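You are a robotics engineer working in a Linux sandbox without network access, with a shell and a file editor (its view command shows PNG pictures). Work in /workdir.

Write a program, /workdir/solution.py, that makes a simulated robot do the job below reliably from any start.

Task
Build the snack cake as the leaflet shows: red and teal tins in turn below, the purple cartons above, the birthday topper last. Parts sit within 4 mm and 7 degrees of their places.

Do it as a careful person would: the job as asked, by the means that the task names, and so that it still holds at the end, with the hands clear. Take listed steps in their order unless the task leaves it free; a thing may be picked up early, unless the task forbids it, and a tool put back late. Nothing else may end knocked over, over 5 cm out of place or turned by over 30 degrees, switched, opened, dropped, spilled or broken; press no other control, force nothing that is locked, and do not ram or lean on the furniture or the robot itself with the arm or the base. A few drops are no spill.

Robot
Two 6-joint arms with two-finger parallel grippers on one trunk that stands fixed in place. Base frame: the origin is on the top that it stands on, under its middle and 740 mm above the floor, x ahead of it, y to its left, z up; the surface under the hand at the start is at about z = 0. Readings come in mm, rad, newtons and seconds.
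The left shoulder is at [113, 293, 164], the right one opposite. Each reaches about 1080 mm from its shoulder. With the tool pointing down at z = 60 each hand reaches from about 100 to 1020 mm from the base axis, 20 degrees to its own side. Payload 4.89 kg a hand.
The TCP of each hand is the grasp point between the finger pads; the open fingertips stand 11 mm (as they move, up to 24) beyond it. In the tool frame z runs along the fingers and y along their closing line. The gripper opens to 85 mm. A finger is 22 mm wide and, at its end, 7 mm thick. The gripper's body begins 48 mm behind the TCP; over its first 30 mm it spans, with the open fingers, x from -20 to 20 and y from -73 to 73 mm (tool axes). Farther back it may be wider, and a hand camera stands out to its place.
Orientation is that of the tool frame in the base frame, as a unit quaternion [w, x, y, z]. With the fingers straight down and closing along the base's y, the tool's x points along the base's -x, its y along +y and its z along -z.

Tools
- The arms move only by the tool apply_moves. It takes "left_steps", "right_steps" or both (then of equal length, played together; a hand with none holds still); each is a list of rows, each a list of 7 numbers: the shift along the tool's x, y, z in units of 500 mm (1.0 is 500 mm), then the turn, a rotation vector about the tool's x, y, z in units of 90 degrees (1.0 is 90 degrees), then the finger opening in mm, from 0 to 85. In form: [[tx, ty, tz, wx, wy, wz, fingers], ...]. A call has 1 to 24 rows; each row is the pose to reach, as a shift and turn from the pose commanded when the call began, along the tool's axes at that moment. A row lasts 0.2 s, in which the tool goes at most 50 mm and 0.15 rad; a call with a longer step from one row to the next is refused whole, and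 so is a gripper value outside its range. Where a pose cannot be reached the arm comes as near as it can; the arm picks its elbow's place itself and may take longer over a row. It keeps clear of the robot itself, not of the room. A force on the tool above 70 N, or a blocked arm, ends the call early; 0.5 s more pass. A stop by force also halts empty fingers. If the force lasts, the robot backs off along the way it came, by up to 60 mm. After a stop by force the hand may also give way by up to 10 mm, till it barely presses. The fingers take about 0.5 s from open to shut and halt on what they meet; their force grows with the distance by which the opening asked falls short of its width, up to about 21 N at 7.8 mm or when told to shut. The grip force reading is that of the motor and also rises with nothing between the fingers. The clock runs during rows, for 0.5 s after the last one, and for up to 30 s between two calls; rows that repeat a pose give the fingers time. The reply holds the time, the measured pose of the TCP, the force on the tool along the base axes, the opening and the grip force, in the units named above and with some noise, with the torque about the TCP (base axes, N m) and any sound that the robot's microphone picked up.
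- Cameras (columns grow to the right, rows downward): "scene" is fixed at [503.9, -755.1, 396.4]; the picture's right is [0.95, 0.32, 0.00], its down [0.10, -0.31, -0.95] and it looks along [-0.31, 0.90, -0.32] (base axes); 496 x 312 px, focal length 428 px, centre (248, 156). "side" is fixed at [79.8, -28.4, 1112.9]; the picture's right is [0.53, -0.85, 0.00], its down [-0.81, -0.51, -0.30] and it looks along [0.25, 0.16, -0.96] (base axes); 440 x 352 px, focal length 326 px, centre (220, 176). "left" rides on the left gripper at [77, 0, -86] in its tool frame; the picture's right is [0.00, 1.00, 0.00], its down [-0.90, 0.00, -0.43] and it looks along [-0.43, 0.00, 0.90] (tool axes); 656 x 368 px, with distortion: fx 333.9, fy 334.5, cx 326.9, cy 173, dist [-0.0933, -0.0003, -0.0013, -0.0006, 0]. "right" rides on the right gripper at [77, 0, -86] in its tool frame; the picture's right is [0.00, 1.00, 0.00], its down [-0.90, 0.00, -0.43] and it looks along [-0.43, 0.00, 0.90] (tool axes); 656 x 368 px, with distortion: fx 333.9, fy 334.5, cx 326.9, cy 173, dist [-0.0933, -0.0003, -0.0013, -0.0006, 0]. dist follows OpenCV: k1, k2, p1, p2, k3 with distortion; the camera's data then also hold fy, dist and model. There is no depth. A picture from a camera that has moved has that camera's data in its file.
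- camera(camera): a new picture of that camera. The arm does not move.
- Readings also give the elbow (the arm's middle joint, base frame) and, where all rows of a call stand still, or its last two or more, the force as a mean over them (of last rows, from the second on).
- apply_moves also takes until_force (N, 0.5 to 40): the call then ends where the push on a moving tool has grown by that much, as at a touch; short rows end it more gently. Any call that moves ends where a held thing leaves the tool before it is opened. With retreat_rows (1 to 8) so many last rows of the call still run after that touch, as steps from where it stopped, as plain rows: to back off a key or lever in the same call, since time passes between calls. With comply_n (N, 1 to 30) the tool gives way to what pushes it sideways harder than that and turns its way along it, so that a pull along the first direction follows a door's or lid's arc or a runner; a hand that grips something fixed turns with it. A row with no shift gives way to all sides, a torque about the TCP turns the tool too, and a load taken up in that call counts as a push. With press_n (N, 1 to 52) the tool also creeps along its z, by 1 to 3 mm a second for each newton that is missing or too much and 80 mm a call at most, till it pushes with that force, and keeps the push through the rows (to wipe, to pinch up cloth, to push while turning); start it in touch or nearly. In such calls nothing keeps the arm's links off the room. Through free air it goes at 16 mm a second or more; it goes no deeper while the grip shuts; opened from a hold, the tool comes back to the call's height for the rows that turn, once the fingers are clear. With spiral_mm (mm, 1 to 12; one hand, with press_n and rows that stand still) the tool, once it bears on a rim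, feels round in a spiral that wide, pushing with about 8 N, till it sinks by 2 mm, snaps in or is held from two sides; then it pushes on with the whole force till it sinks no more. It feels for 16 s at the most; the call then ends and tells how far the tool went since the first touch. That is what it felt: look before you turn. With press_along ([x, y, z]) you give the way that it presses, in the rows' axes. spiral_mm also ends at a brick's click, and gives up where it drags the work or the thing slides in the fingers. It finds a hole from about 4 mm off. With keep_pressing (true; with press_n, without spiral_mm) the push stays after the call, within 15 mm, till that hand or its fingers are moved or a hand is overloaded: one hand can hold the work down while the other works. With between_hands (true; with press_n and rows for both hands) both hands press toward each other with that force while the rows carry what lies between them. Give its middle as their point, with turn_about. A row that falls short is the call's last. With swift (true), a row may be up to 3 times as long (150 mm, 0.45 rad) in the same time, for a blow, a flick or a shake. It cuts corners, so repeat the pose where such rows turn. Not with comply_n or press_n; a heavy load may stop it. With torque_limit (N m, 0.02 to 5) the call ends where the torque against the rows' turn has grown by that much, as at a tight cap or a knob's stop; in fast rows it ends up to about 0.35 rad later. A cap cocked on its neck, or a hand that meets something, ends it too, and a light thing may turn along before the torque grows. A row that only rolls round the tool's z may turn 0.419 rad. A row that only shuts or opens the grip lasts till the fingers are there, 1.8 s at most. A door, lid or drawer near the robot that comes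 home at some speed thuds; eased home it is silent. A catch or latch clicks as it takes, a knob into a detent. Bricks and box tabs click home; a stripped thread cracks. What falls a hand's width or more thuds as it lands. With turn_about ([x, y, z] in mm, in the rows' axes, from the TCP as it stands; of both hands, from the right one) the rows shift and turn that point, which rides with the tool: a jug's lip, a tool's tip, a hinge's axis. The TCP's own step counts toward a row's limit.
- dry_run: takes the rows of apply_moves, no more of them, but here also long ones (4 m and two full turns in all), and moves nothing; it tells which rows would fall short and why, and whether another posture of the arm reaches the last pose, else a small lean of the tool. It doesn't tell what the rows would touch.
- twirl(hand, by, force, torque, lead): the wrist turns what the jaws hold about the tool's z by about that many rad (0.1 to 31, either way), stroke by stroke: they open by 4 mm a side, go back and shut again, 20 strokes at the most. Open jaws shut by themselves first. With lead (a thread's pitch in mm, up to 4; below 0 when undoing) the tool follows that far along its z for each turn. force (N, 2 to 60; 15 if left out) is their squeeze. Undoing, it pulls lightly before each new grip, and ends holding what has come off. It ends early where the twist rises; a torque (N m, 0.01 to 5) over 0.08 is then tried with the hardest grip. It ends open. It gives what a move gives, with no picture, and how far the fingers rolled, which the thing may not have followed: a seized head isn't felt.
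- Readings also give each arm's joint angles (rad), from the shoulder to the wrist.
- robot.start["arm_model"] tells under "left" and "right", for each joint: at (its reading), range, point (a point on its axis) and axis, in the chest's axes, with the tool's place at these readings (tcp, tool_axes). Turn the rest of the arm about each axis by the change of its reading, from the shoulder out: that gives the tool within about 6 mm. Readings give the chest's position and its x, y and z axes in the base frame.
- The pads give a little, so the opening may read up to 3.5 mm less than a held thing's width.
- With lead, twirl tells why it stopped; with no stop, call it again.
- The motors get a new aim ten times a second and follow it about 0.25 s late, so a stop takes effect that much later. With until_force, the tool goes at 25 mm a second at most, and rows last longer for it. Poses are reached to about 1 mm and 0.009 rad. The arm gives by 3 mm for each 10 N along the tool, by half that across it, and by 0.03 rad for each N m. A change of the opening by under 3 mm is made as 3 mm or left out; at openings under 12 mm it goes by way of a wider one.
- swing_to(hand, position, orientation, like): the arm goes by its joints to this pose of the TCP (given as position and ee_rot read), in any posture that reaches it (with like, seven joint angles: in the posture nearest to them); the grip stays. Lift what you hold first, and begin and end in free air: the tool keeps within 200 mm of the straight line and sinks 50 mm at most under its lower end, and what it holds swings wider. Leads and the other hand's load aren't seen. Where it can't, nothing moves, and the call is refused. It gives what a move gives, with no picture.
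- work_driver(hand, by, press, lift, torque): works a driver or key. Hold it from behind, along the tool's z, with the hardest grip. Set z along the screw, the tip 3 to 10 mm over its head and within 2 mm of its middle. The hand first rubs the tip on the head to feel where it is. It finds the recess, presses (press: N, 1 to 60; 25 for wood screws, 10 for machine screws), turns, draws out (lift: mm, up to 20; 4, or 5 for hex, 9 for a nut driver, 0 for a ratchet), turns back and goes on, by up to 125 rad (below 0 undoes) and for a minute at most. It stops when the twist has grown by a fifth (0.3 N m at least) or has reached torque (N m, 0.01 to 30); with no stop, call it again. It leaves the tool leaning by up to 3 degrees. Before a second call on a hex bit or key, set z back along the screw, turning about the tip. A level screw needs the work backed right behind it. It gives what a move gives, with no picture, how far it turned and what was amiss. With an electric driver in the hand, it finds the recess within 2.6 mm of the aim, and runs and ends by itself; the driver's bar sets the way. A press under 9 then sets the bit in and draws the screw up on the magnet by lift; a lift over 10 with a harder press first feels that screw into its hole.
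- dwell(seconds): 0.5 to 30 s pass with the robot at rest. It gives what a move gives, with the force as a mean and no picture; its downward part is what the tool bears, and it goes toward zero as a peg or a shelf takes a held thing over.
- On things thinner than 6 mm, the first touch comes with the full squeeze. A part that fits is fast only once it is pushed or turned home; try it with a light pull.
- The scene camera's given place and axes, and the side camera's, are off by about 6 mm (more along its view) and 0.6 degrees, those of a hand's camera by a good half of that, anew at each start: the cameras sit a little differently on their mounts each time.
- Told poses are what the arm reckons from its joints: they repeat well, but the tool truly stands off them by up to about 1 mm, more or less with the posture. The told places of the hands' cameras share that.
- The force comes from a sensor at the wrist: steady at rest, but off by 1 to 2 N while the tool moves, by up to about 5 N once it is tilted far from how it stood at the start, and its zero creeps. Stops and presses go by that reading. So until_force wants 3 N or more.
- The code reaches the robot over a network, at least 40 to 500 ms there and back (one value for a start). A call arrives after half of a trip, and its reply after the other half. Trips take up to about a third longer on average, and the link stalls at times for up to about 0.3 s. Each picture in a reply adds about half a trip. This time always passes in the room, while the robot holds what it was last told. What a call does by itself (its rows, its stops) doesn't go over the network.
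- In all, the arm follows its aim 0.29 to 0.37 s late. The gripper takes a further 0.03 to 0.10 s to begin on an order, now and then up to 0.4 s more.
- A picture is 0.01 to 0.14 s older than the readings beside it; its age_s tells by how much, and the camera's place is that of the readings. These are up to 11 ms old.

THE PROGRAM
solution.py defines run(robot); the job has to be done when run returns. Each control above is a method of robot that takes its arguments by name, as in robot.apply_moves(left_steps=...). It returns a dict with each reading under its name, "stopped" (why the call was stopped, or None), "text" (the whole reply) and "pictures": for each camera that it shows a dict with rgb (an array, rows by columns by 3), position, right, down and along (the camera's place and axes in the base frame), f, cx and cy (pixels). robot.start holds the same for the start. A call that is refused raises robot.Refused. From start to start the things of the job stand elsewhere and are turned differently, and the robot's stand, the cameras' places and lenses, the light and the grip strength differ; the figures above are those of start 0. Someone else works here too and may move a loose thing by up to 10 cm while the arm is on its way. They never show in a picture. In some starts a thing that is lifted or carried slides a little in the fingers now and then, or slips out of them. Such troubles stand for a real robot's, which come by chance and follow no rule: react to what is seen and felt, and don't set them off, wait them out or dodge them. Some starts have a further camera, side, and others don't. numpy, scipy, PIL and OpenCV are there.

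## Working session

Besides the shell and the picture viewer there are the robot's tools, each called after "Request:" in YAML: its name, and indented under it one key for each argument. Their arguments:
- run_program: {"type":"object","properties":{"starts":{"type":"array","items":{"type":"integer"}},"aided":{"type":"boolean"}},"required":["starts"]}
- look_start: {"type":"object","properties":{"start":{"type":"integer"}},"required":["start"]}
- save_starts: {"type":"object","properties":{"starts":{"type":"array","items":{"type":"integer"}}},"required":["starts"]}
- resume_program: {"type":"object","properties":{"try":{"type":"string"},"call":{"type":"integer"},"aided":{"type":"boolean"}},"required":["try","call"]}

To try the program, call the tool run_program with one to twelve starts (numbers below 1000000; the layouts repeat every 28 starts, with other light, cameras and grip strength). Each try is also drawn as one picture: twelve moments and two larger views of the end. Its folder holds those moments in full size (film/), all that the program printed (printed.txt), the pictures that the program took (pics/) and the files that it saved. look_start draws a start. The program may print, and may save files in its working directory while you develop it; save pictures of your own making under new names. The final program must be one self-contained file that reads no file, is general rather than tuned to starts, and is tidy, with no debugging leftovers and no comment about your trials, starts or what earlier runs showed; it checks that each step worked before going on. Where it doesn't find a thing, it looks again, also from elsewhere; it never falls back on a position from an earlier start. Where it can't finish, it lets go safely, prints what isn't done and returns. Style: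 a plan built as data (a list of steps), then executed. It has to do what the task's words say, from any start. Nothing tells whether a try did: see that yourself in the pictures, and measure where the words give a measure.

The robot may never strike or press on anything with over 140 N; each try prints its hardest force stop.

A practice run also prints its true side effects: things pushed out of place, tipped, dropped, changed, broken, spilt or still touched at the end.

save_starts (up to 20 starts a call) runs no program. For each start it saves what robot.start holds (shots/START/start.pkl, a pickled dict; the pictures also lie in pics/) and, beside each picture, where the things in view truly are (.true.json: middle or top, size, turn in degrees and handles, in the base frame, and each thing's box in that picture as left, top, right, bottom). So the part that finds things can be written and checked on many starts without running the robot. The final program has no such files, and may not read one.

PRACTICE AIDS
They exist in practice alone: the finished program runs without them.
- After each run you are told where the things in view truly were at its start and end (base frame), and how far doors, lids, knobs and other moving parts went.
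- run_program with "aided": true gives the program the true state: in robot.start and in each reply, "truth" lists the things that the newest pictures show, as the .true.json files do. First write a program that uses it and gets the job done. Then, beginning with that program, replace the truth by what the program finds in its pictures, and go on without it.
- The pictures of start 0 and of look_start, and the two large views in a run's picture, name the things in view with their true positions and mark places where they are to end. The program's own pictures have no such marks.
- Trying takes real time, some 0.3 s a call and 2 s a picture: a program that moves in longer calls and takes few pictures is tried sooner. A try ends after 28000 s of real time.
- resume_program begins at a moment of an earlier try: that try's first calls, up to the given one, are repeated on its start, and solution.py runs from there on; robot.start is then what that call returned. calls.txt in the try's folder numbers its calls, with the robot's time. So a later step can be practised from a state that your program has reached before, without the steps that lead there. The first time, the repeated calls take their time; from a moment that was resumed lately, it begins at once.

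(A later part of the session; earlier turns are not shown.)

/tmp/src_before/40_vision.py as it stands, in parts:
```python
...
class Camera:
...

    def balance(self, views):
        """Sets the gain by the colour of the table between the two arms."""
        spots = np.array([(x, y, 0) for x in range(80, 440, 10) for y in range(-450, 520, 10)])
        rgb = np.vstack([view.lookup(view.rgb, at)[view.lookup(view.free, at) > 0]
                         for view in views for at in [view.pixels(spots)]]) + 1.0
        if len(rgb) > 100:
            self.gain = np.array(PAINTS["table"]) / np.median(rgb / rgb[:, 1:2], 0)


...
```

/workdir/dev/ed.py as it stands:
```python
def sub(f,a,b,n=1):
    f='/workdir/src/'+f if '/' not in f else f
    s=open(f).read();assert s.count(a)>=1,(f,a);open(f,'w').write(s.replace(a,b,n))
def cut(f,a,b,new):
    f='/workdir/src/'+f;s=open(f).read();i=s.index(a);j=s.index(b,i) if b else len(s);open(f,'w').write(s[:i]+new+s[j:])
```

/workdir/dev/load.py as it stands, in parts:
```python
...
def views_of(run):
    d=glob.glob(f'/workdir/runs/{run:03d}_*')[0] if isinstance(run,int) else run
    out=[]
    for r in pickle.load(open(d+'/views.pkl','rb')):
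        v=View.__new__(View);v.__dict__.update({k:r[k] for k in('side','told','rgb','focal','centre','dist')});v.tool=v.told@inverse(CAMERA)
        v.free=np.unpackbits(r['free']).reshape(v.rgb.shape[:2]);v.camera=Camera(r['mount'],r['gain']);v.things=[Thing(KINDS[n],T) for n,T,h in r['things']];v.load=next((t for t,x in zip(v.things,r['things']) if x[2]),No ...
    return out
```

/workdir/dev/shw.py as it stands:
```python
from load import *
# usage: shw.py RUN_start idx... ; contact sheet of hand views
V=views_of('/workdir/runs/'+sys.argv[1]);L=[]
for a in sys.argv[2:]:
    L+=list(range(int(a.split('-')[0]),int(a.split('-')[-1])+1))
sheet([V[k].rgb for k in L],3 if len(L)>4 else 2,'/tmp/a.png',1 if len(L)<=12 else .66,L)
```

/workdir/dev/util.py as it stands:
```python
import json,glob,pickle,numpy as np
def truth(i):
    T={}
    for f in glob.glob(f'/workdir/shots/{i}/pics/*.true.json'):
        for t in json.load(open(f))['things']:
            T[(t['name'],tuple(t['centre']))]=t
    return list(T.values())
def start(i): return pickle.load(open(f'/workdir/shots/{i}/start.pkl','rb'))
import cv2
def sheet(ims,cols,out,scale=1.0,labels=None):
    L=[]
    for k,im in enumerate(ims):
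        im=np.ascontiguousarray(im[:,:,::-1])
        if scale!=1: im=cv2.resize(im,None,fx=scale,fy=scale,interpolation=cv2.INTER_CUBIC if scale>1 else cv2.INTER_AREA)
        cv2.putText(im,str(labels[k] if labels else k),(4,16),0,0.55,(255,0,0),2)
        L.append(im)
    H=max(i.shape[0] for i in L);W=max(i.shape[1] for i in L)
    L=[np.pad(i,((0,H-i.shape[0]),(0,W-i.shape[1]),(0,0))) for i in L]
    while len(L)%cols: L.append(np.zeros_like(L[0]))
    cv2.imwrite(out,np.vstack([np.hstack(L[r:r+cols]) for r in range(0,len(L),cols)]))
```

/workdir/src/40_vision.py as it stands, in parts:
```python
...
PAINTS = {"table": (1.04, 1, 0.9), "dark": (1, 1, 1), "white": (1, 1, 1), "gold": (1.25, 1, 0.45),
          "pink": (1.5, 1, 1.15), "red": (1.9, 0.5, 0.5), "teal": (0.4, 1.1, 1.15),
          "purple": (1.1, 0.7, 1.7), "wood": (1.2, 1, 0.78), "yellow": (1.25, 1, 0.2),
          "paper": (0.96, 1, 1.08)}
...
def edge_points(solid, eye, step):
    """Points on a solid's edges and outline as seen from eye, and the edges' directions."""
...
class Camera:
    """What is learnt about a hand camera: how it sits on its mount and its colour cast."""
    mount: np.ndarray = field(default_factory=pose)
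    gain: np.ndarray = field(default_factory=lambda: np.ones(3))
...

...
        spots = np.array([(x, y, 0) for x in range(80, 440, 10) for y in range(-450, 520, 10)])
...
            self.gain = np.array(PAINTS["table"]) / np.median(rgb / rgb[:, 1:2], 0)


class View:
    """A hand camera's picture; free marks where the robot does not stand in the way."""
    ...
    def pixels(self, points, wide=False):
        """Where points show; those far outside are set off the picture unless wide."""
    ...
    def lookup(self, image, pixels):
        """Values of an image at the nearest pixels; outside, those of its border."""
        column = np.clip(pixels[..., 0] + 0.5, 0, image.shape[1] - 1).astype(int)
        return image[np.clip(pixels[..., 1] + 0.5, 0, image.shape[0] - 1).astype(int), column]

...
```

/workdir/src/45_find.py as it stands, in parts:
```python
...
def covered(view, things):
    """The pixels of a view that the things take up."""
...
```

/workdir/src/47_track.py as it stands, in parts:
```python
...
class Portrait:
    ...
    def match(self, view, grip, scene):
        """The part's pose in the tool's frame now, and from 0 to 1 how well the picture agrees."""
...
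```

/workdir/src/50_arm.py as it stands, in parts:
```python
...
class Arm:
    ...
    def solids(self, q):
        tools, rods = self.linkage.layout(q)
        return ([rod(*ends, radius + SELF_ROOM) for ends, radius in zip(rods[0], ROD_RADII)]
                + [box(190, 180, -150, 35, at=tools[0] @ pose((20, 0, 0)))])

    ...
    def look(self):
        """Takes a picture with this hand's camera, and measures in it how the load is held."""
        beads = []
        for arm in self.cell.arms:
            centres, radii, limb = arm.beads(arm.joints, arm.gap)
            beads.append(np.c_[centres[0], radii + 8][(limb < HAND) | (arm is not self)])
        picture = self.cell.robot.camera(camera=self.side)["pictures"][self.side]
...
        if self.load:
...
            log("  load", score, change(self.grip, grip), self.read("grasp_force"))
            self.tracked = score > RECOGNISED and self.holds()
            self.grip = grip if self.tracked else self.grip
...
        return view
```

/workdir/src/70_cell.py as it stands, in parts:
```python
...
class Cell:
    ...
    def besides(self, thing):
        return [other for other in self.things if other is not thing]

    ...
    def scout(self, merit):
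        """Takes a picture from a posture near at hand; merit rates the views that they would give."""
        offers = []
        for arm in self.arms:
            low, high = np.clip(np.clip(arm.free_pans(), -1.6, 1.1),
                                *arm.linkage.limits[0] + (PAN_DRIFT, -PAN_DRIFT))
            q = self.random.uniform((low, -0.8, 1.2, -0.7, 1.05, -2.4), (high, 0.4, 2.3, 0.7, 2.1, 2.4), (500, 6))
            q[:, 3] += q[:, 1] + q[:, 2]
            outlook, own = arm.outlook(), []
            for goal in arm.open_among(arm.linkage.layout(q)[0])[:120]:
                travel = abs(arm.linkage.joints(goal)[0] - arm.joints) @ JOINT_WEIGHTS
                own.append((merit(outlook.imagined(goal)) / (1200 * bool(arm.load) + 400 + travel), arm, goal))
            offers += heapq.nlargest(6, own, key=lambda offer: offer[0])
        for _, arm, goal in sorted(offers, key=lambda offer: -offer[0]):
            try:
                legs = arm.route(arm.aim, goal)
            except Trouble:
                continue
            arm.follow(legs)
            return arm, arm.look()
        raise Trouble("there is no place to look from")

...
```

View /tmp/a.png

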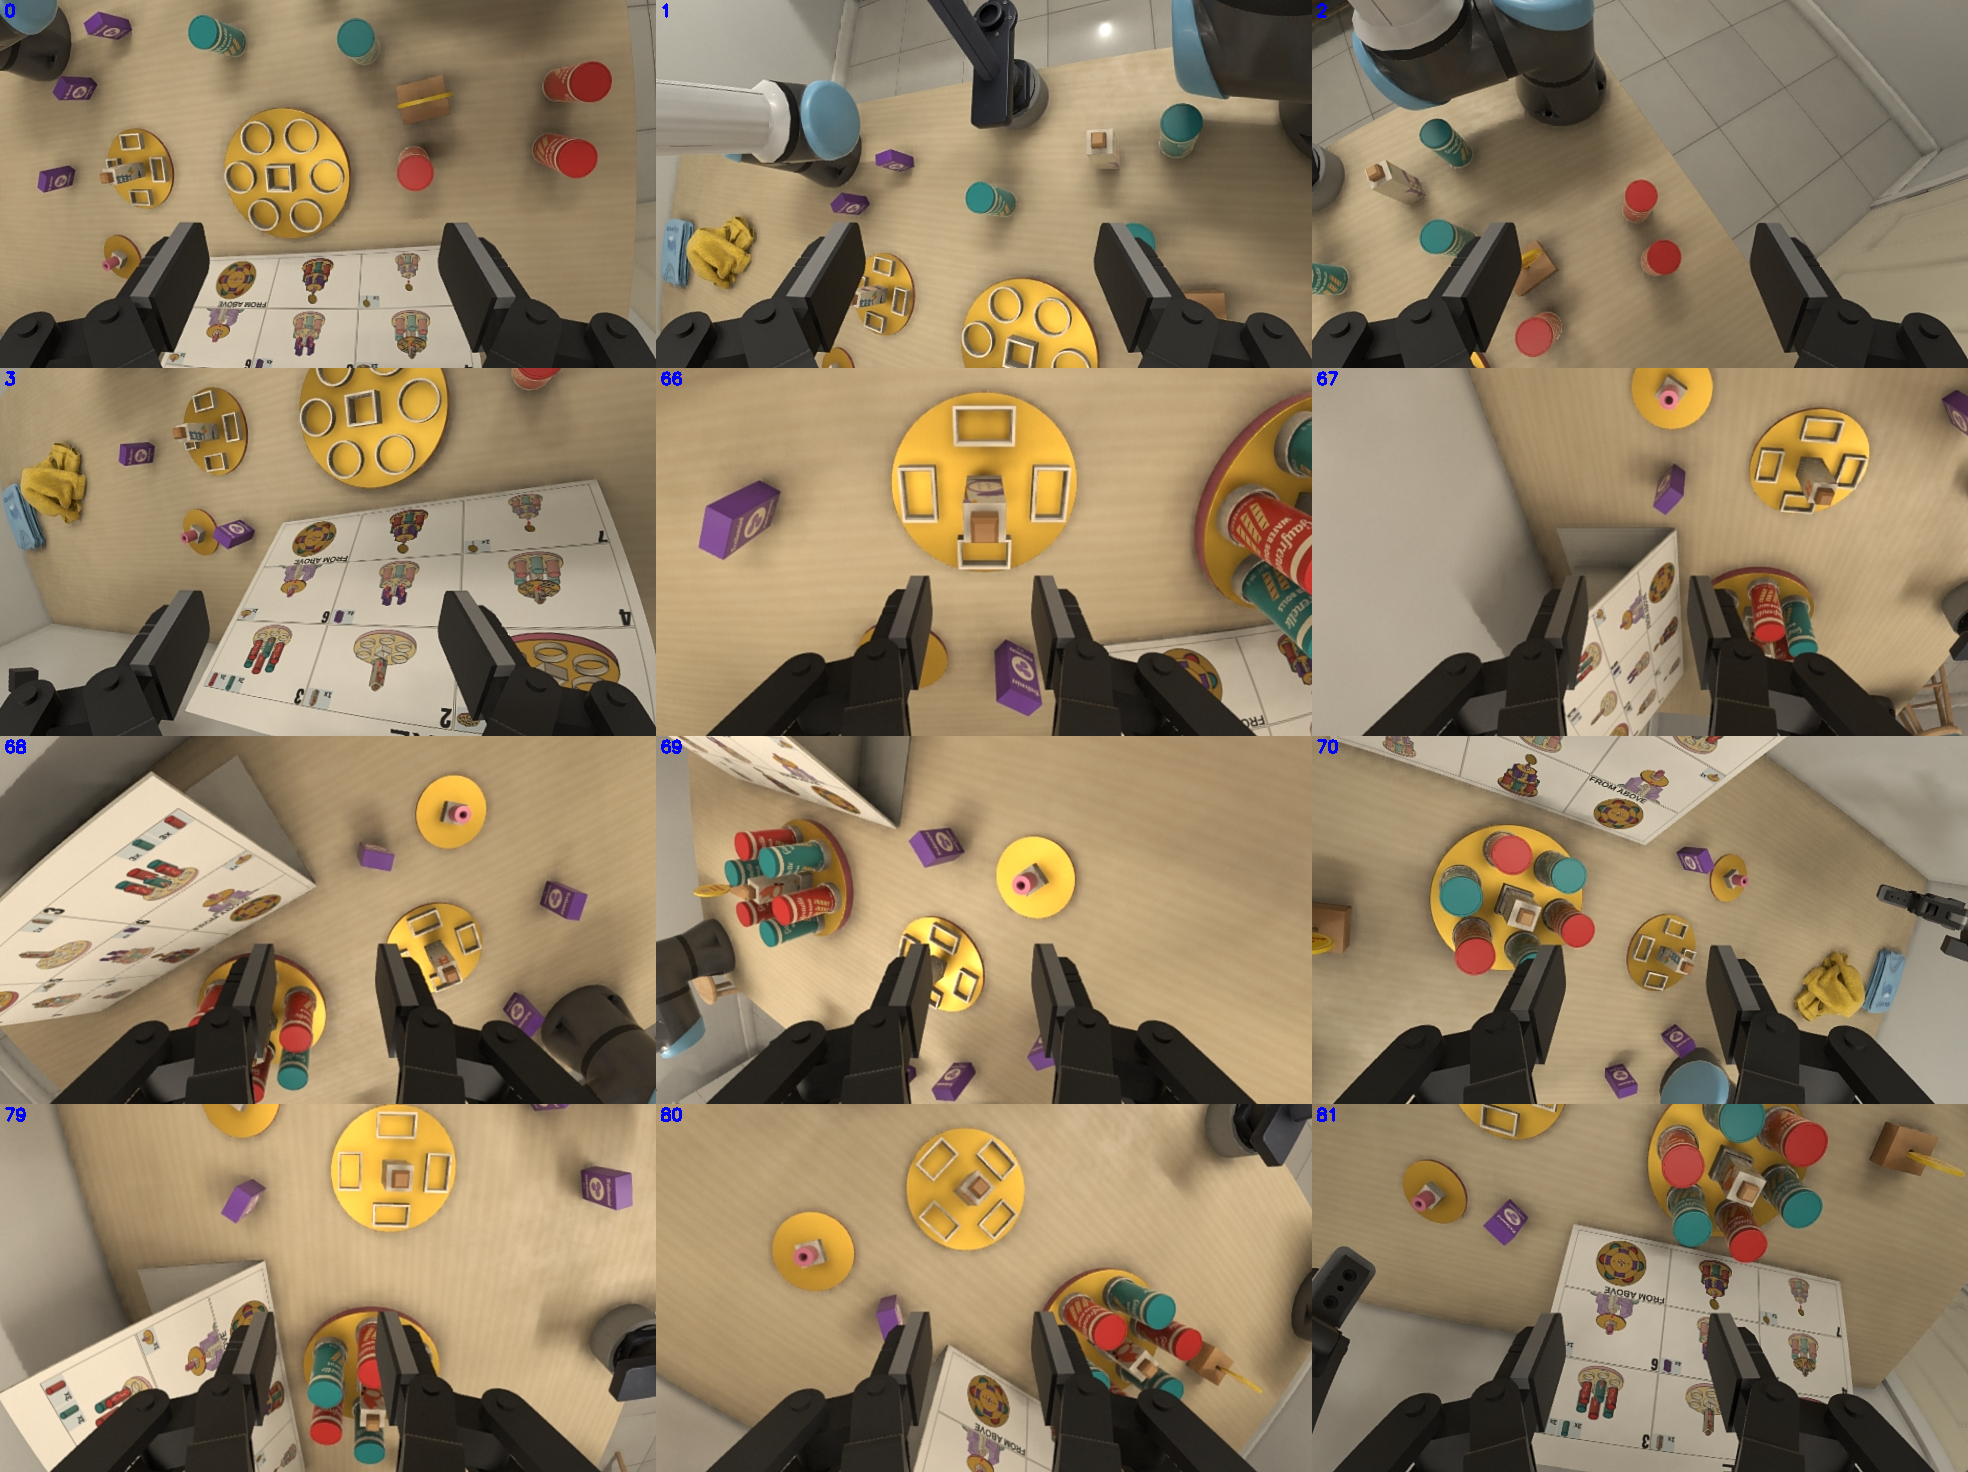

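```bash
cd /workdir/dev; cat > r.py <<'E'
from ed import sub,cut
sub('40_vision.py','''    def balance(self, views):
        """Sets the gain by the colour of the table between the two arms."""
        spots = np.array([(x, y, 0) for x in range(80, 440, 10) for y in range(-450, 520, 10)])
        rgb = np.vstack([view.lookup(view.rgb, at)[view.lookup(view.free, at) > 0]
                         for view in views for at in [view.pixels(spots)]]) + 1.0
        if len(rgb) > 100:
            self.gain = np.array(PAINTS["table"]) / np.median(rgb / rgb[:, 1:2], 0)
''','''    def balance(self, view, bare):
        """Sets the gain by the colour of the table; bare marks where a view may show it."""
        spots = np.array([(x, y, 0) for x in range(80, 440, 10) for y in range(-450, 520, 10)])
        at = view.pixels(spots)
        self.table += list(view.lookup(view.rgb, at)[view.lookup(bare, at)] + 1.0)
        if len(self.table) > 60:
            rgb = np.array(self.table)
            self.gain = np.array(PAINTS["table"]) / np.median(rgb / rgb[:, 1:2], 0)
''')
sub('40_vision.py','''    gain: np.ndarray = field(default_factory=lambda: np.ones(3))
''','''    gain: np.ndarray = field(default_factory=lambda: np.ones(3))
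    table: list = field(default_factory=list)
''')
sub('50_arm.py','''        self.views.append(View(picture, self.camera, self.gap, np.vstack(beads)))
        if self.load:
            grip, score = self.portrait.match(self.views[-1], self.grip, self.cell.besides(self.load))
''','''        view = View(picture, self.camera, self.gap, np.vstack(beads))
        self.views.append(view)
        if len(self.camera.table) < 9000:
            self.camera.balance(view, (view.free > 0) & ~covered(view, self.cell.things))
        if self.load:
            grip, score = self.portrait.match(view, self.grip, self.cell.besides(self.load))
''')
sub('50_arm.py','''            self.load.pose = self.views[-1].tool @ self.grip
        return self.views[-1]''','''            self.load.pose = view.tool @ self.grip
        return view''')
sub('70_cell.py','''                for arm in self.arms:
                    arm.camera.balance(arm.views or [arm.look()])
''','')
E
python r.py; cat > r.py <<'E'
from load import *
for d in sorted(glob.glob('/workdir/runs/046_*')):
    V=views_of(d)
    for side in('left','right'):
        c=Camera();out=[]
        for k,v in enumerate(V):
            if v.side!=side: continue
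            if len(c.table)<9000:
                c.balance(v,(v.free>0)&~covered(v,v.things));out.append((k,len(c.table),c.gain.round(2)))
            g=v.camera.gain
        print(d[-7:],side,g,'|',*[(o[0],o[1],o[2][0],o[2][2]) for o in (out[0],out[min(3,len(out)-1)],out[-1])])
E
python r.py | sed 's/np.float64//g'; sed -n '/^== carton/,$p' ../runs/046_start9/log.txt | grep -v "astray?\|touch\|placed" | cut -c1-170 | head -120
```

```text
start11 left [0.94 1.   1.18] | (0, 899, (0.93), (1.18)) (3, 2736, (0.94), (1.18)) (13, 9224, (0.94), (1.17))
start11 right [0.84 1.   1.16] | (8, 0, (1.0), (1.0)) (16, 4852, (0.84), (1.16)) (19, 6611, (0.84), (1.17))
start12 left [0.93 1.   1.14] | (2, 2559, (0.93), (1.13)) (8, 4235, (0.93), (1.14)) (24, 9122, (0.93), (1.13))
start12 right [0.91 1.   1.13] | (0, 3221, (0.91), (1.14)) (5, 8464, (0.91), (1.14)) (7, 9904, (0.91), (1.14))
start13 left [0.83 1.   1.25] | (0, 913, (0.83), (1.25)) (5, 3669, (0.83), (1.25)) (34, 9131, (0.83), (1.24))
start13 right [0.9  1.   1.16] | (2, 2150, (0.9), (1.16)) (12, 8202, (0.9), (1.16)) (14, 9610, (0.9), (1.16))
start15 left [0.97 1.   1.1 ] | (1, 1569, (0.96), (1.11)) (8, 3748, (0.97), (1.1)) (40, 9275, (0.97), (1.09))
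start15 right [0.91 1.   1.15] | (0, 2855, (0.91), (1.14)) (5, 8027, (0.91), (1.15)) (13, 9241, (0.91), (1.15))
start16 left [0.91 1.   1.16] | (1, 1929, (0.91), (1.17)) (8, 4171, (0.91), (1.16)) (26, 9603, (0.91), (1.16))
start16 right [0.92 1.   1.15] | (0, 2932, (0.92), (1.14)) (5, 8247, (0.92), (1.15)) (12, 9190, (0.92), (1.15))
start18 left [0.96 1.   1.03] | (0, 1276, (0.96), (1.04)) (8, 3628, (0.97), (1.03)) (25, 9359, (0.97), (1.03))
start18 right [0.92 1.   1.08] | (1, 2045, (0.92), (1.08)) (5, 5553, (0.91), (1.09)) (14, 9482, (0.92), (1.08))
_start2 left [0.87 1.   1.19] | (1, 2328, (0.86), (1.19)) (7, 6067, (0.87), (1.19)) (16, 9118, (0.87), (1.19))
_start2 right [0.89 1.   1.18] | (0, 2846, (0.88), (1.18)) (5, 7548, (0.89), (1.18)) (14, 9105, (0.88), (1.18))
start22 left [1. 1. 1.] | (8, 0, (1.0), (1.0)) (11, 1713, (0.92), (1.11)) (42, 9063, (0.92), (1.12))
start22 right [0.93 1.   1.1 ] | (0, 3141, (0.93), (1.09)) (3, 8541, (0.93), (1.1)) (4, 10731, (0.93), (1.1))
start24 left [0.9  1.   1.17] | (1, 2046, (0.9), (1.18)) (8, 5533, (0.9), (1.16)) (19, 9302, (0.9), (1.17))
start24 right [0.94 1.   1.14] | (0, 3151, (0.94), (1.15)) (5, 7709, (0.94), (1.14)) (7, 9063, (0.94), (1.14))
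start26 left [0.91 1.   1.2 ] | (0, 2927, (0.91), (1.2)) (8, 5007, (0.92), (1.2)) (21, 9261, (0.92), (1.2))
start26 right [0.93 1.   1.16] | (1, 2253, (0.92), (1.17)) (6, 7238, (0.93), (1.16)) (7, 9162, (0.93), (1.16))
start27 left [0.91 1.   1.17] | (0, 2967, (0.9), (1.18)) (3, 7470, (0.91), (1.18)) (4, 10315, (0.91), (1.18))
start27 right [1. 1. 1.] | (8, 0, (1.0), (1.0)) (15, 1608, (0.89), (1.2)) (72, 10174, (0.89), (1.2))
_start9 left [0.92 1.   1.15] | (0, 896, (0.92), (1.15)) (5, 3630, (0.92), (1.15)) (21, 9055, (0.93), (1.13))
_start9 right [0.91 1.   1.1 ] | (2, 2119, (0.91), (1.1)) (12, 7784, (0.91), (1.1)) (15, 9188, (0.91), (1.11))
== carton True left 3.50 0.00 538.10 #78
  see carton 0.96/99 [-0.0 0.9 0.1 0.0 0.0 8.1] #79
  see carton 0.94/161 [-0.5 0.3 -0.1 0.0 0.0 0.6]
  gap 35.30 2.0 #80
  see carton 0.64/80 [-0.1 0.3 -0.0 0.0 0.0 -1.0]
  gripped [420.08 431.16  -0.05] 142.04
  load 0.97 [0.0 0.0 0.0 0.0 0.0 0.0] 1.3 #81
  cake 0.87/800 [0.4 0.3 0.0 0.0 0.0 0.2]
  base 0.86/721 [0.0 -0.0 0.0 -0.1 -0.1 -0.0]
  load 0.96 [0.0 0.0 0.0 0.0 0.0 0.0] 1.5 #82
  cake 0.87/824 [0.0 -0.1 -0.2 0.0 0.0 0.0]
  base 0.86/743 [-0.0 -0.0 -0.0 0.0 -0.0 -0.0]
  load 0.98 [0.3 0.1 -0.2 -0.2 0.4 0.1] 1.4 #83
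  in [0.7 -0.4 -1.2 0.2 0.6 -0.2] [-0.4  0.6  0.8] #84
noway dry 15 left hand would fall short: row 3, 4, 5, 6, 7, 8, 9, 10 (row 3: joint 6 at its end (1 is at the shoulder); short by 36.0 mm and 0.838 rad; another posture of
noway dry 15 left hand would fall short: row 3, 4, 5, 6, 7, 8, 9, 10 (row 3: joint 6 at its end (1 is at the shoulder); short by 34.0 mm and 0.785 rad; another posture of
== carton True left 21.06 15.00 591.10 #85
  see carton 1.00/91 [-1.0 2.2 0.1 0.0 0.0 -0.2] #86
  see carton 0.97/147 [0.0 -0.1 0.4 0.0 0.0 -0.1]
  gap 19.50 2.1 #87
  see carton 0.92/60 [-0.2 0.6 -0.0 0.0 0.0 -0.4]
  gripped [149.09 240.56   0.41] 88.65
  load 0.80 [-1.9 -0.3 3.5 0.5 -2.7 -0.2] 2.0 #88
  cake 0.80/1107 [0.2 -0.4 0.2 0.0 0.0 0.1]
  base 0.83/436 [0.1 -0.0 -0.1 0.0 -0.0 -0.0]
  load 0.68 [0.0 0.0 0.0 0.0 0.0 0.0] 2.0 #89
  cake 0.78/1138 [-0.4 0.0 0.2 0.0 0.0 0.0]
  base 0.77/382 [0.0 -0.0 -0.1 -0.0 0.0 -0.0]
  load 0.56 [0.0 0.0 0.0 0.0 0.0 0.0] 2.0 #90
  in [-0.1 -0.1 -1.5 -0.0 -0.0 0.2] [-0.2  0.   2.3] #91
TROUBLE the carton did not stay in its place #94
find carton 1.17 [233.27 545.57  18.  ] 90.00 #95
  see carton 0.00/0 [0.0 0.0 0.0 0.0 0.0 0.0]
  print 0.00 1006.50 #96
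  see carton 0.00/0 [0.0 0.0 0.0 0.0 0.0 0.0]
  print 0.00 1213.33 #97
  see carton 0.00/0 [0.0 0.0 0.0 0.0 0.0 0.0]
  print 0.00 1582.19 #98
  see carton 0.00/0 [0.0 0.0 0.0 0.0 0.0 0.0]
  print 0.00 1175.60 #99
  see carton 0.00/0 [0.0 0.0 0.0 0.0 0.0 0.0]
  print 0.00 1239.69
noway dry 18 left hand would fall short: row 14, 15, 16, 17, 18 (row 14: joint 6 at its end (1 is at the shoulder); short by 99.0 mm and 1.99 rad; another posture of the 
noway dry 18 left hand would fall short: row 14, 15, 16, 17, 18 (row 14: joint 6 at its end (1 is at the shoulder); short by 98.0 mm and 2.007 rad; another posture of the
noway dry 18 left hand would fall short: row 14, 15, 16, 17, 18 (row 14: joint 6 at its end (1 is at the shoulder); short by 98.0 mm and 2.025 rad; another posture of the
noway dry 18 left hand would fall short: row 14, 15, 16, 17, 18 (row 14: joint 6 at its end (1 is at the shoulder); short by 100.0 mm and 2.129 rad; another posture of th
== carton True left 23.54 23.00 698.60 #100
  see carton 0.70/98 [0.1 1.9 -0.2 0.0 0.0 -6.8] #101
  see carton 0.85/149 [0.1 -0.9 0.1 0.0 0.0 0.7]
  gap 35.30 2.1 #102
  see carton 0.45/66 [0.3 -0.4 -0.0 0.0 0.0 -0.8]
  gripped [319.09 253.96  -0.07] -20.55
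  load 1.00 [0.0 0.0 0.0 0.0 0.0 0.0] 2.1 #103
  cake 0.87/1046 [0.1 -0.3 -0.2 0.0 0.0 -0.2]
  base 0.88/616 [0.0 -0.0 0.0 -0.1 0.0 0.0]
  load 1.00 [0.0 0.0 0.0 0.0 0.0 0.0] 3.1 #104
  cake 0.45/438 [-0.2 2.0 -3.4 0.0 0.0 0.9]
  base 0.62/145 [-1.8 0.7 0.3 0.1 -0.2 -0.9]
  stop 0 stopped in row 13 (left hand): the force on the tool changed by as much as was asked; the 
  load 1.00 [0.0 0.0 0.0 0.0 0.0 0.0] 3.7 #105
  in [0.3 -2.3 18.2 -9.8 9.8 0.0] [ 2.2 -1.   5.5]
TROUBLE the left arm was stopped: stopped in row 4 (left hand): the held thing left the tool; the commanded pose is now the measured one
  load 1.00 [0.0 0.0 0.0 0.0 0.0 0.0] 1.2 #106
  load 1.00 [0.0 0.0 0.0 0.0 0.0 0.0] 2.3 #107
  down [-0.1 -0.5 -2.0 -0.2 -0.0 -0.2] #108
  see carton 1.00/69 [-3.0 2.8 0.0 0.0 0.0 0.7]
  see carton 0.24/99 [-2.0 -3.6 -0.0 0.0 0.0 -16.8]
noway dry 15 left hand would fall short: row 12, 13, 14, 15 (row 12: joint 6 at its end (1 is at the shoulder); short by 25.0 mm and 0.646 rad; another posture of the arm
noway dry 18 left hand would fall short: row 15, 16, 17, 18 (row 15: joint 6 at its end (1 is at the shoulder); short by 26.0 mm and 0.716 rad; another posture of the arm
noway dry 18 left hand would fall short: row 15, 16, 17, 18 (row 15: joint 6 at its end (1 is at the shoulder); short by 30.0 mm and 0.716 rad; another posture of the arm
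noway dry 15 left hand would fall short: row 12, 13, 14, 15 (row 12: joint 6 at its end (1 is at the shoulder); short by 29.0 mm and 0.646 rad; another posture of the arm
noway dry 18 left hand would fall short: row 15, 16, 17, 18 (row 15: joint 6 at its end (1 is at the shoulder); short by 23.0 mm and 0.593 rad; another posture of the arm
noway dry 18 left hand would fall short: row 15, 16, 17, 18 (row 15: joint 6 at its end (1 is at the shoulder); short by 21.0 mm and 0.559 rad; another posture of the arm
noway dry 18 left hand would fall short: row 15, 16, 17, 18 (row 15: joint 6 at its end (1 is at the shoulder); short by 27.0 mm and 0.593 rad; another posture of the arm
== carton True left 3.91 0.00 790.90 #109
  see carton 1.00/97 [0.2 -0.2 0.0 0.0 0.0 0.2]
  see carton 0.49/53 [-0.8 1.4 0.0 0.0 0.0 2.0] #110
  see carton 0.86/160 [0.2 -0.1 -0.3 0.0 0.0 0.0]
  see carton 0.61/69 [3.2 3.5 -0.0 0.0 0.0 -8.9]
  gap 34.00 1.4 #111
  see carton 0.63/78 [-0.6 -0.5 -0.0 0.0 0.0 -0.4]
  gripped [207.05  12.28  -0.28] 44.77
  load 0.96 [0.0 0.0 0.0 0.0 0.0 0.0] 1.8 #112
  cake 0.48/632 [-0.3 -1.8 3.3 0.0 0.0 0.4]
  base 0.85/266 [2.0 0.0 -0.1 0.0 0.1 1.1]
  load 0.93 [0.0 0.0 0.0 0.0 0.0 0.0] 0.9 #113
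  cake 0.63/904 [0.3 0.2 -0.4 0.0 0.0 -0.2]
  base 0.90/284 [-0.1 -0.1 0.1 0.1 0.0 0.2]
  load 0.93 [-0.7 0.0 0.0 -0.1 -1.0 0.1] 0.8 #114
  in [0.1 0.4 -1.1 0.9 0.1 -0.3] [-0.4  0.   0.4] #115
noway dry 15 left hand would fall short: row 2, 3, 4, 5, 6, 7, 8, 9, 10 (row 2: joint 6 at its end (1 is at the shoulder); short by 63.0 mm and 1.868 rad; another posture
noway dry 15 left hand would fall short: row 2, 3, 4, 5, 6, 7, 8, 9, 10 (row 2: joint 6 at its end (1 is at the shoulder); short by 65.0 mm and 1.815 rad; another posture
noway dry 15 left hand would fall short: row 2, 3, 4, 5, 6, 7, 8, 9, 10 (row 2: joint 6 at its end (1 is at the shoulder); short by 64.0 mm and 1.85 rad; another posture 
noway dry 15 left hand would fall short: row 2, 3, 4, 5, 6, 7, 8, 9, 10 (row 2: joint 6 at its end (1 is at the shoulder); short by 63.0 mm and 1.815 rad; another posture
noway dry 15 left hand would fall short: row 2, 3, 4, 5, 6, 7, 8, 9, 10 (row 2: joint 6 at its end (1 is at the shoulder); short by 64.0 mm and 1.85 rad; another posture 
noway dry 15 left hand would fall short: row 2, 3, 4, 5, 6, 7, 8, 9, 10 (row 2: joint 6 at its end (1 is at the shoulder); short by 62.0 mm and 1.798 rad; another posture
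noway dry 15 left hand would fall short: row 2, 3, 4, 5, 6, 7, 8, 9, 10 (row 2: joint 6 at its end (1 is at the shoulder); short by 63.0 mm and 1.798 rad; another posture
noway dry 15 left hand would fall short: row 2, 3, 4, 5, 6, 7, 8, 9, 10 (row 2: joint 6 at its end (1 is at the shoulder); short by 62.0 mm and 1.798 rad; another posture
noway dry 15 left hand would fall short: row 2, 3, 4, 5, 6, 7, 8, 9, 10 (row 2: joint 6 at its end (1 is at the shoulder); short by 63.0 mm and 1.868 rad; another posture
noway dry 15 left hand would fall short: row 2, 3, 4, 5, 6, 7, 8, 9, 10 (row 2: joint 6 at its end (1 is at the shoulder); short by 63.0 mm and 1.868 rad; another posture
== carton True left 29.03 23.00 902.20 #116
  see carton 0.35/103 [9.4 10.1 -0.0 0.0 0.0 -16.7]
TROUBLE a part is not where it was #117
find carton 1.37 [84.4   8.68 -0.02] 0.00
== carton True left 24.62 23.00 939.90 #118
  see carton 0.73/97 [-0.8 -1.0 0.0 0.0 0.0 6.4] #119
  see carton 0.29/93 [-0.4 0.7 0.0 0.0 0.0 0.8]
gone carton [83.63  7.68 -0.01]
TROUBLE the part is not between the fingers #120
find carton 1.00 None None #121
find carton 1.00 None None #122 #123
find carton 1.00 None None
find astray carton 1.00 None None #124 #125 #126
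find carton 1.00 None None
find astray carton 1.00 None None #127 #128 #129 #130
find carton 1.07 [83.56  7.62 -0.01] 0.00
== carton True left 27.29 23.00 1025.00 #131
  see carton 0.60/95 [-0.5 0.5 -0.0 0.0 0.0 0.0] #132
  see carton 0.43/83 [0.3 0.1 -0.0 0.0 0.0 -0.0]
gone carton [83.05  8.14 -0.05]
```

```bash
cd /workdir/dev; python shw.py 046_start9 85-96; sed -n '/^== carton True left 21/,/TROUBLE/p' ../runs/046_start9/log.txt | grep "placed\|touch"|cut -c1-120
```

```text
  touch 1.00 19.50 1.1
  touch 1.08 19.50 2.1
  placed carton 0.99/98 [0.0 -0.4 -0.3 0.2 -0.2 -0.4]
  placed carton 0.24/75 [0.2 0.2 -0.1 -0.2 0.3 1.0] #92
  placed carton 0.16/77 [-0.2 0.8 -0.1 -1.5 -0.4 2.8] #93
  placed carton 0.08/66 [0.0 -0.8 -0.2 1.5 0.0 1.0]
```

View /tmp/a.png

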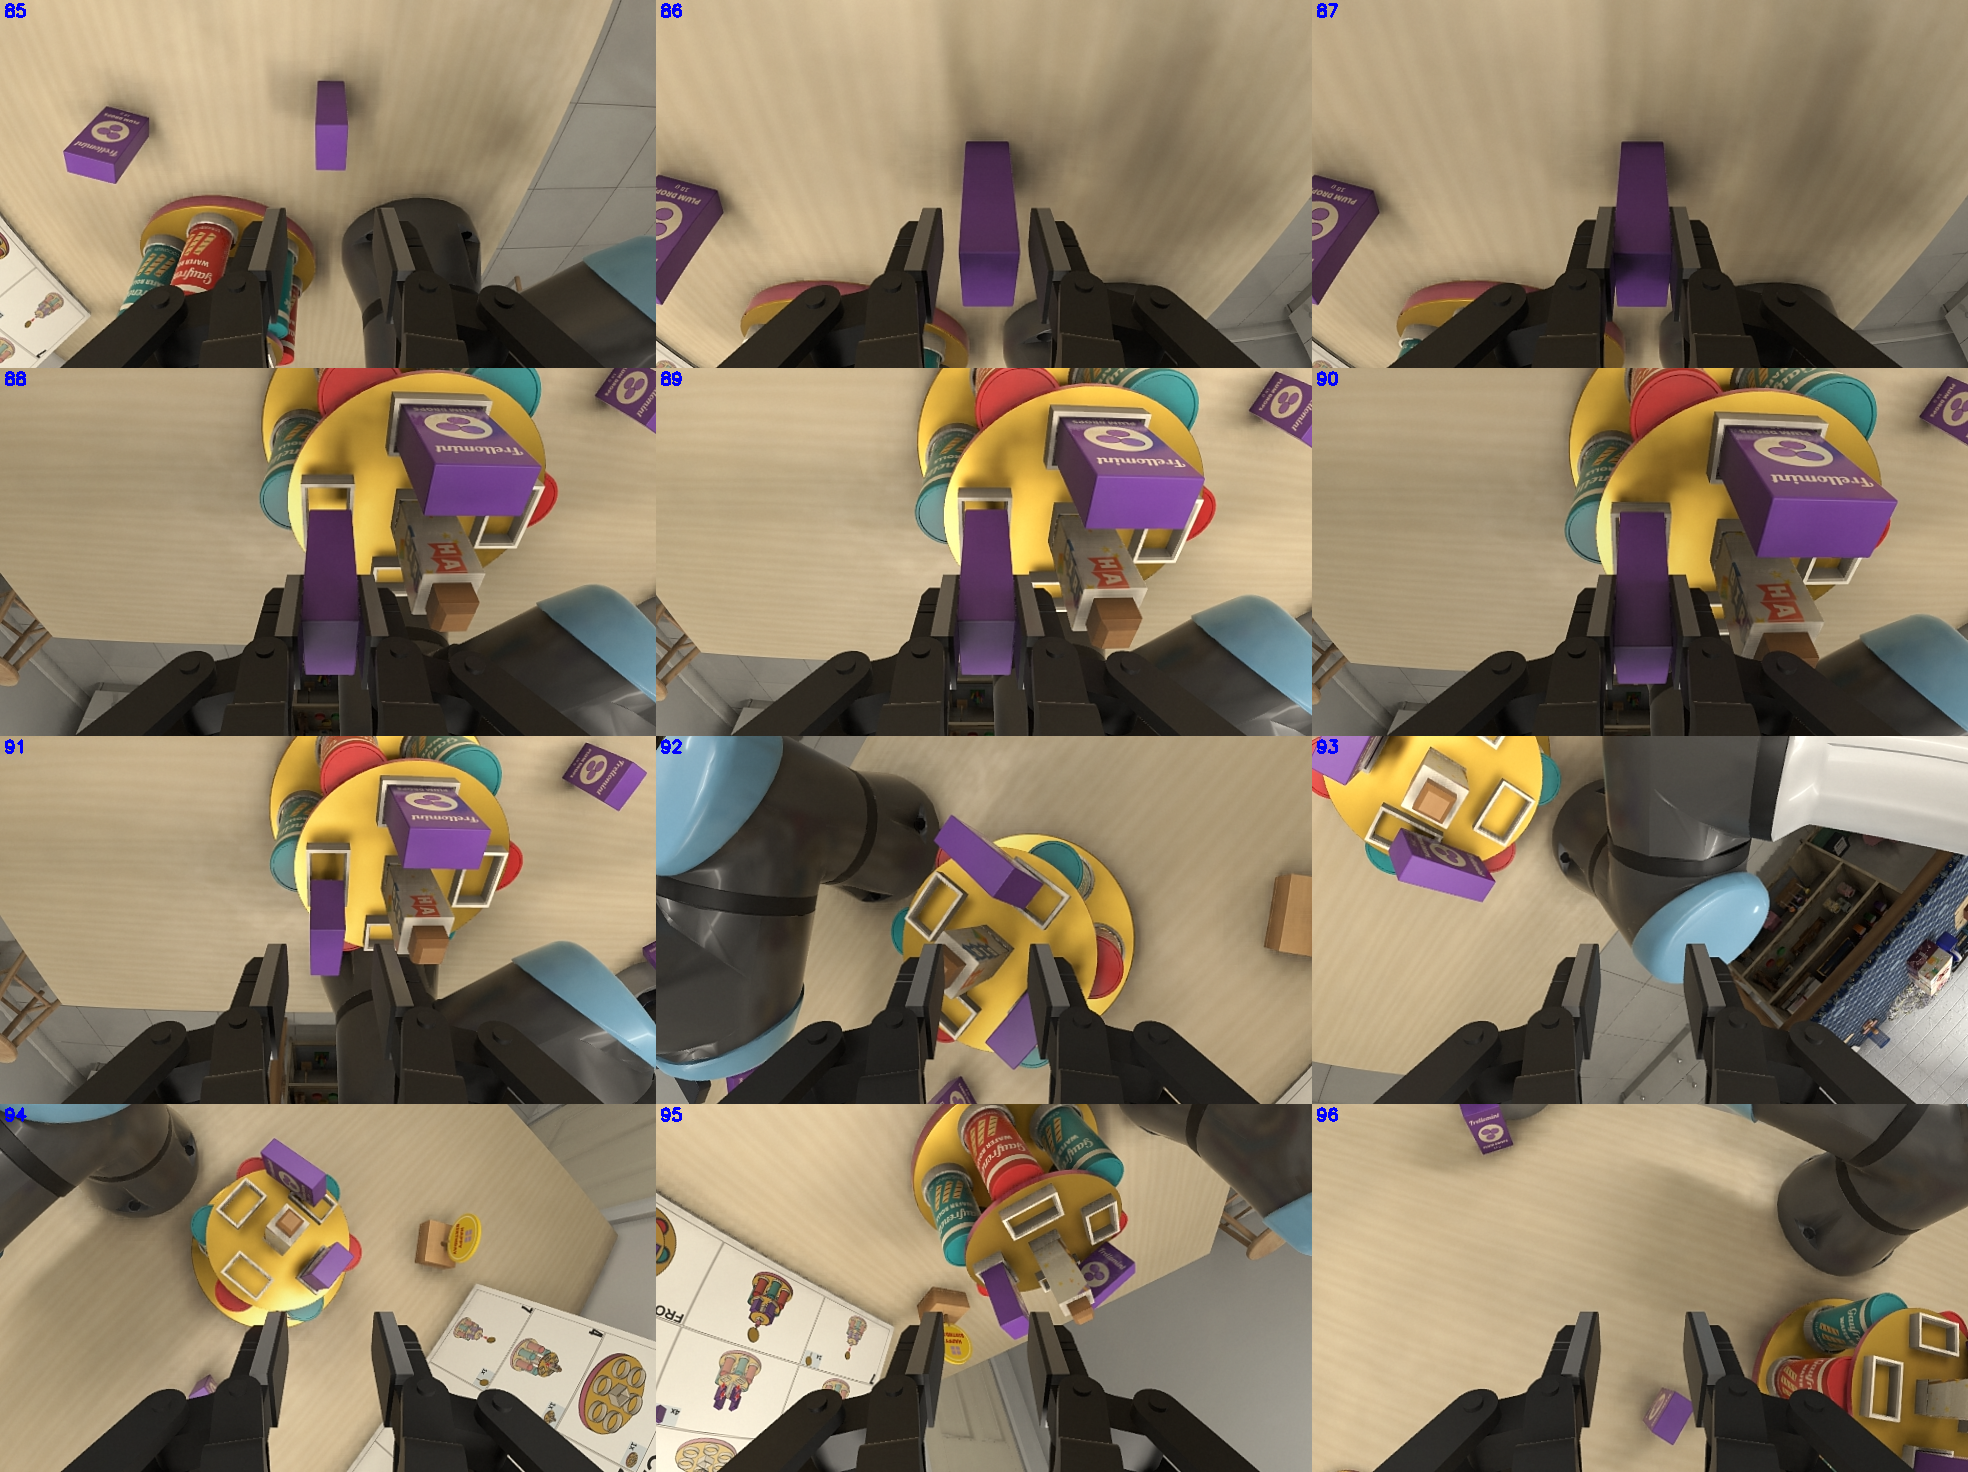

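```bash
cd /workdir/dev; python shw.py 046_start9 116-121; python - <<'E'
import pickle,numpy as np
s=pickle.load(open('/workdir/shots/9/start.pkl','rb'))
for k in('left','right'): print(s['arm_model'][k]['range'])
E
grep -h "noway dry" ../runs/046*/log.txt | sed 's/.*(row [0-9]*: //' | cut -c1-30 | sort | uniq -c; grep -c "noway dry" ../runs/046*/log.txt; grep -n "dry_run" ../runs/046_start9/calls.txt | sed -n 10,16p | cut -c1-300; cat rep.py
```

```text
[[-2.96706, 2.96706], [-1.65806, 1.95477], [0.0, 0.0], [0.03491, 2.86234], [-1.15192, 4.76475], [-2.96706, 2.96706], [-3.05433, 3.05433]]
[[-2.96706, 2.96706], [-1.65806, 1.95477], [0.0, 0.0], [0.03491, 2.86234], [-1.15192, 4.76475], [-2.96706, 2.96706], [-3.05433, 3.05433]]
     47 joint 6 at its end (1 is at th
      4 the arm would meet the robot's
../runs/046_start11/log.txt:16
../runs/046_start12/log.txt:0
../runs/046_start13/log.txt:0
../runs/046_start15/log.txt:0
../runs/046_start16/log.txt:0
../runs/046_start18/log.txt:0
../runs/046_start2/log.txt:5
../runs/046_start22/log.txt:0
../runs/046_start24/log.txt:1
../runs/046_start26/log.txt:2
../runs/046_start27/log.txt:0
../runs/046_start9/log.txt:27
179:179 406.8 s dry_run
180:180 407.4 s dry_run
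202:202 454.2 s dry_run
224:224 499.2 s dry_run
243:243 543.2 s dry_run
268:268 599.8 s dry_run
269:269 600.5 s dry_run
from t_plan import *
def setarm(c,a,T):
    q=a.linkage.joints(T)[0];r=c.robot
    r.r={**r.r,a.side+'_position':T[:3,3],a.side+'_ee_rot':np.roll(Rotation.from_matrix(T[:3,:3]).as_quat(),1),a.side+'_joint angles':np.insert(q,2,0)};c.reading=r.r;a.aim=T
def scene(run,k,done):
    "builder in the state of view k with the given plan steps done"
    V=views_of('/workdir/runs/'+run);B=builder(int(run.split('start')[1])%28);c=B.cell;c.things=list(V[k].things);B.cake=next(t for t in c.things if t.kind is BOARD)
    for i in done:
        s=B.plan[i];B.enter(s,B.seat(s))
    B.cake.kind=assembly(B.parts);B.prepared=True
    for a in c.arms: setarm(c,a,next(v for v in V[k::-1] if v.side==a.side).tool)
    return B,V
```

View /tmp/a.png

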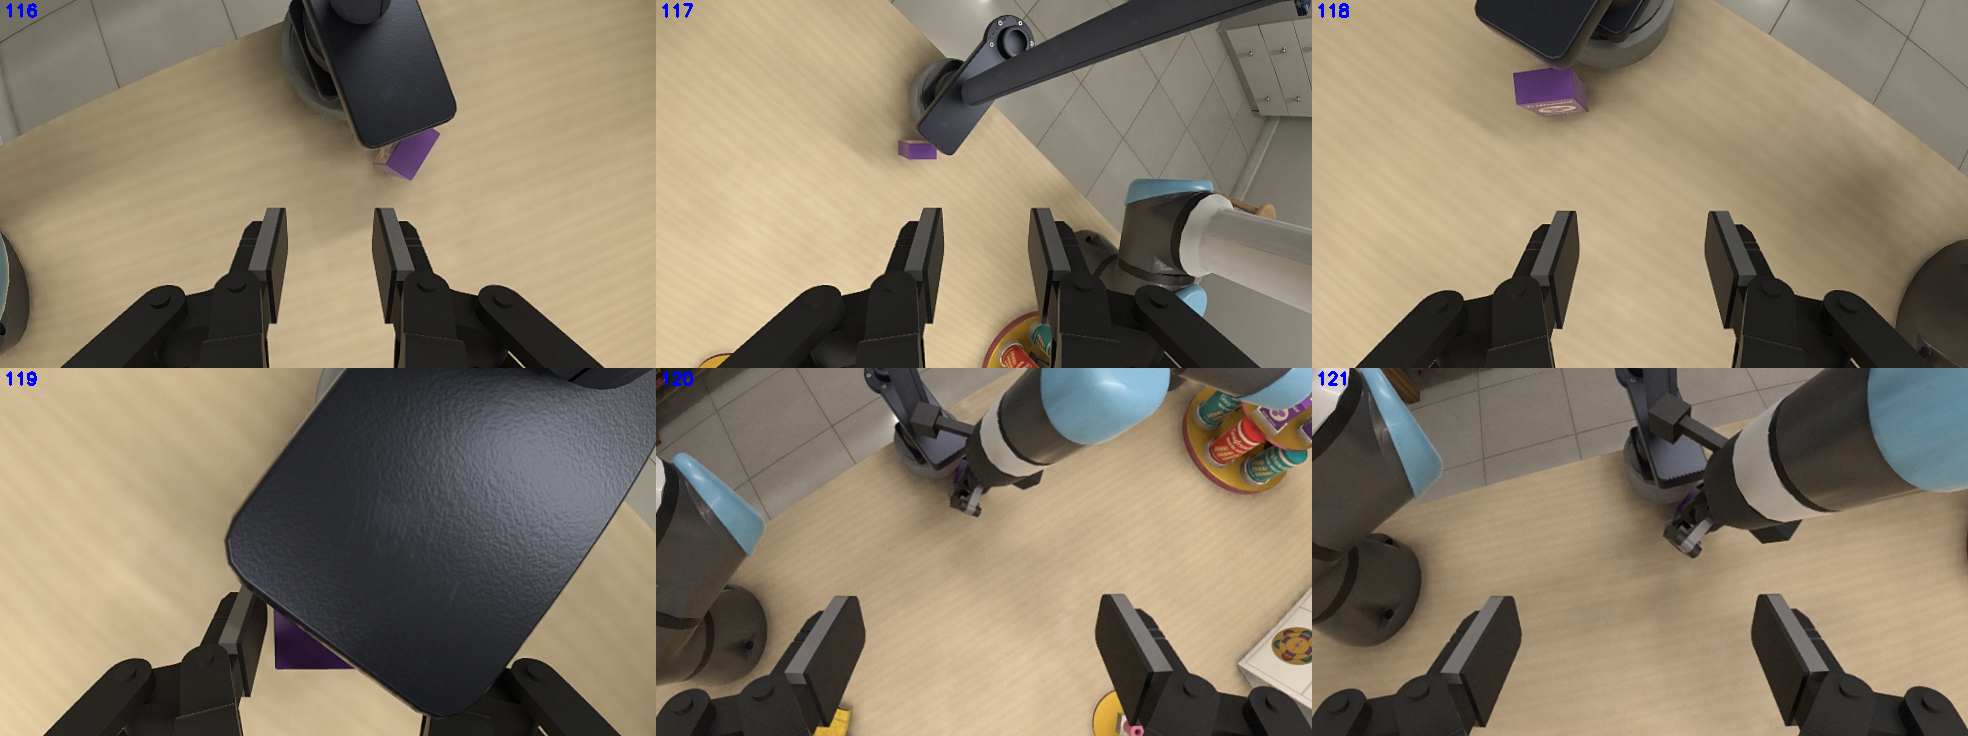

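```bash
cd /workdir/dev; cat > r.py <<'E'
from load import *
def wire(v,solids):
    im=v.rgb.copy()
    for s in solids:
        for p in v.pixels(edge_points(s,v.eye,1.5)[0]): cv2.circle(im,p.astype(int),0,(0,255,0),-1)
    return im
V=views_of('/workdir/runs/046_start9');W=views_of('/workdir/runs/046_start27')
L=[V[116],V[117],V[118],V[119],W[1],W[80]]
sheet([wire(v,MAST_FOOT+[MAST]+[s for t in v.things if t.kind is CARTON for s in t.solids('hull')]) for v in L],3,'/tmp/a.png',1,range(6))
for v in L: print(v.eye)
E
python r.py
```

```text
[ 69.61 -46.15 275.64]
[ 126.12 -109.28  467.09]
[ 92.74  81.13 266.44]
[ 57.66 -13.36 161.94]
[211.  188.5 477.9]
[ 385.87 -295.35  413.83]
```

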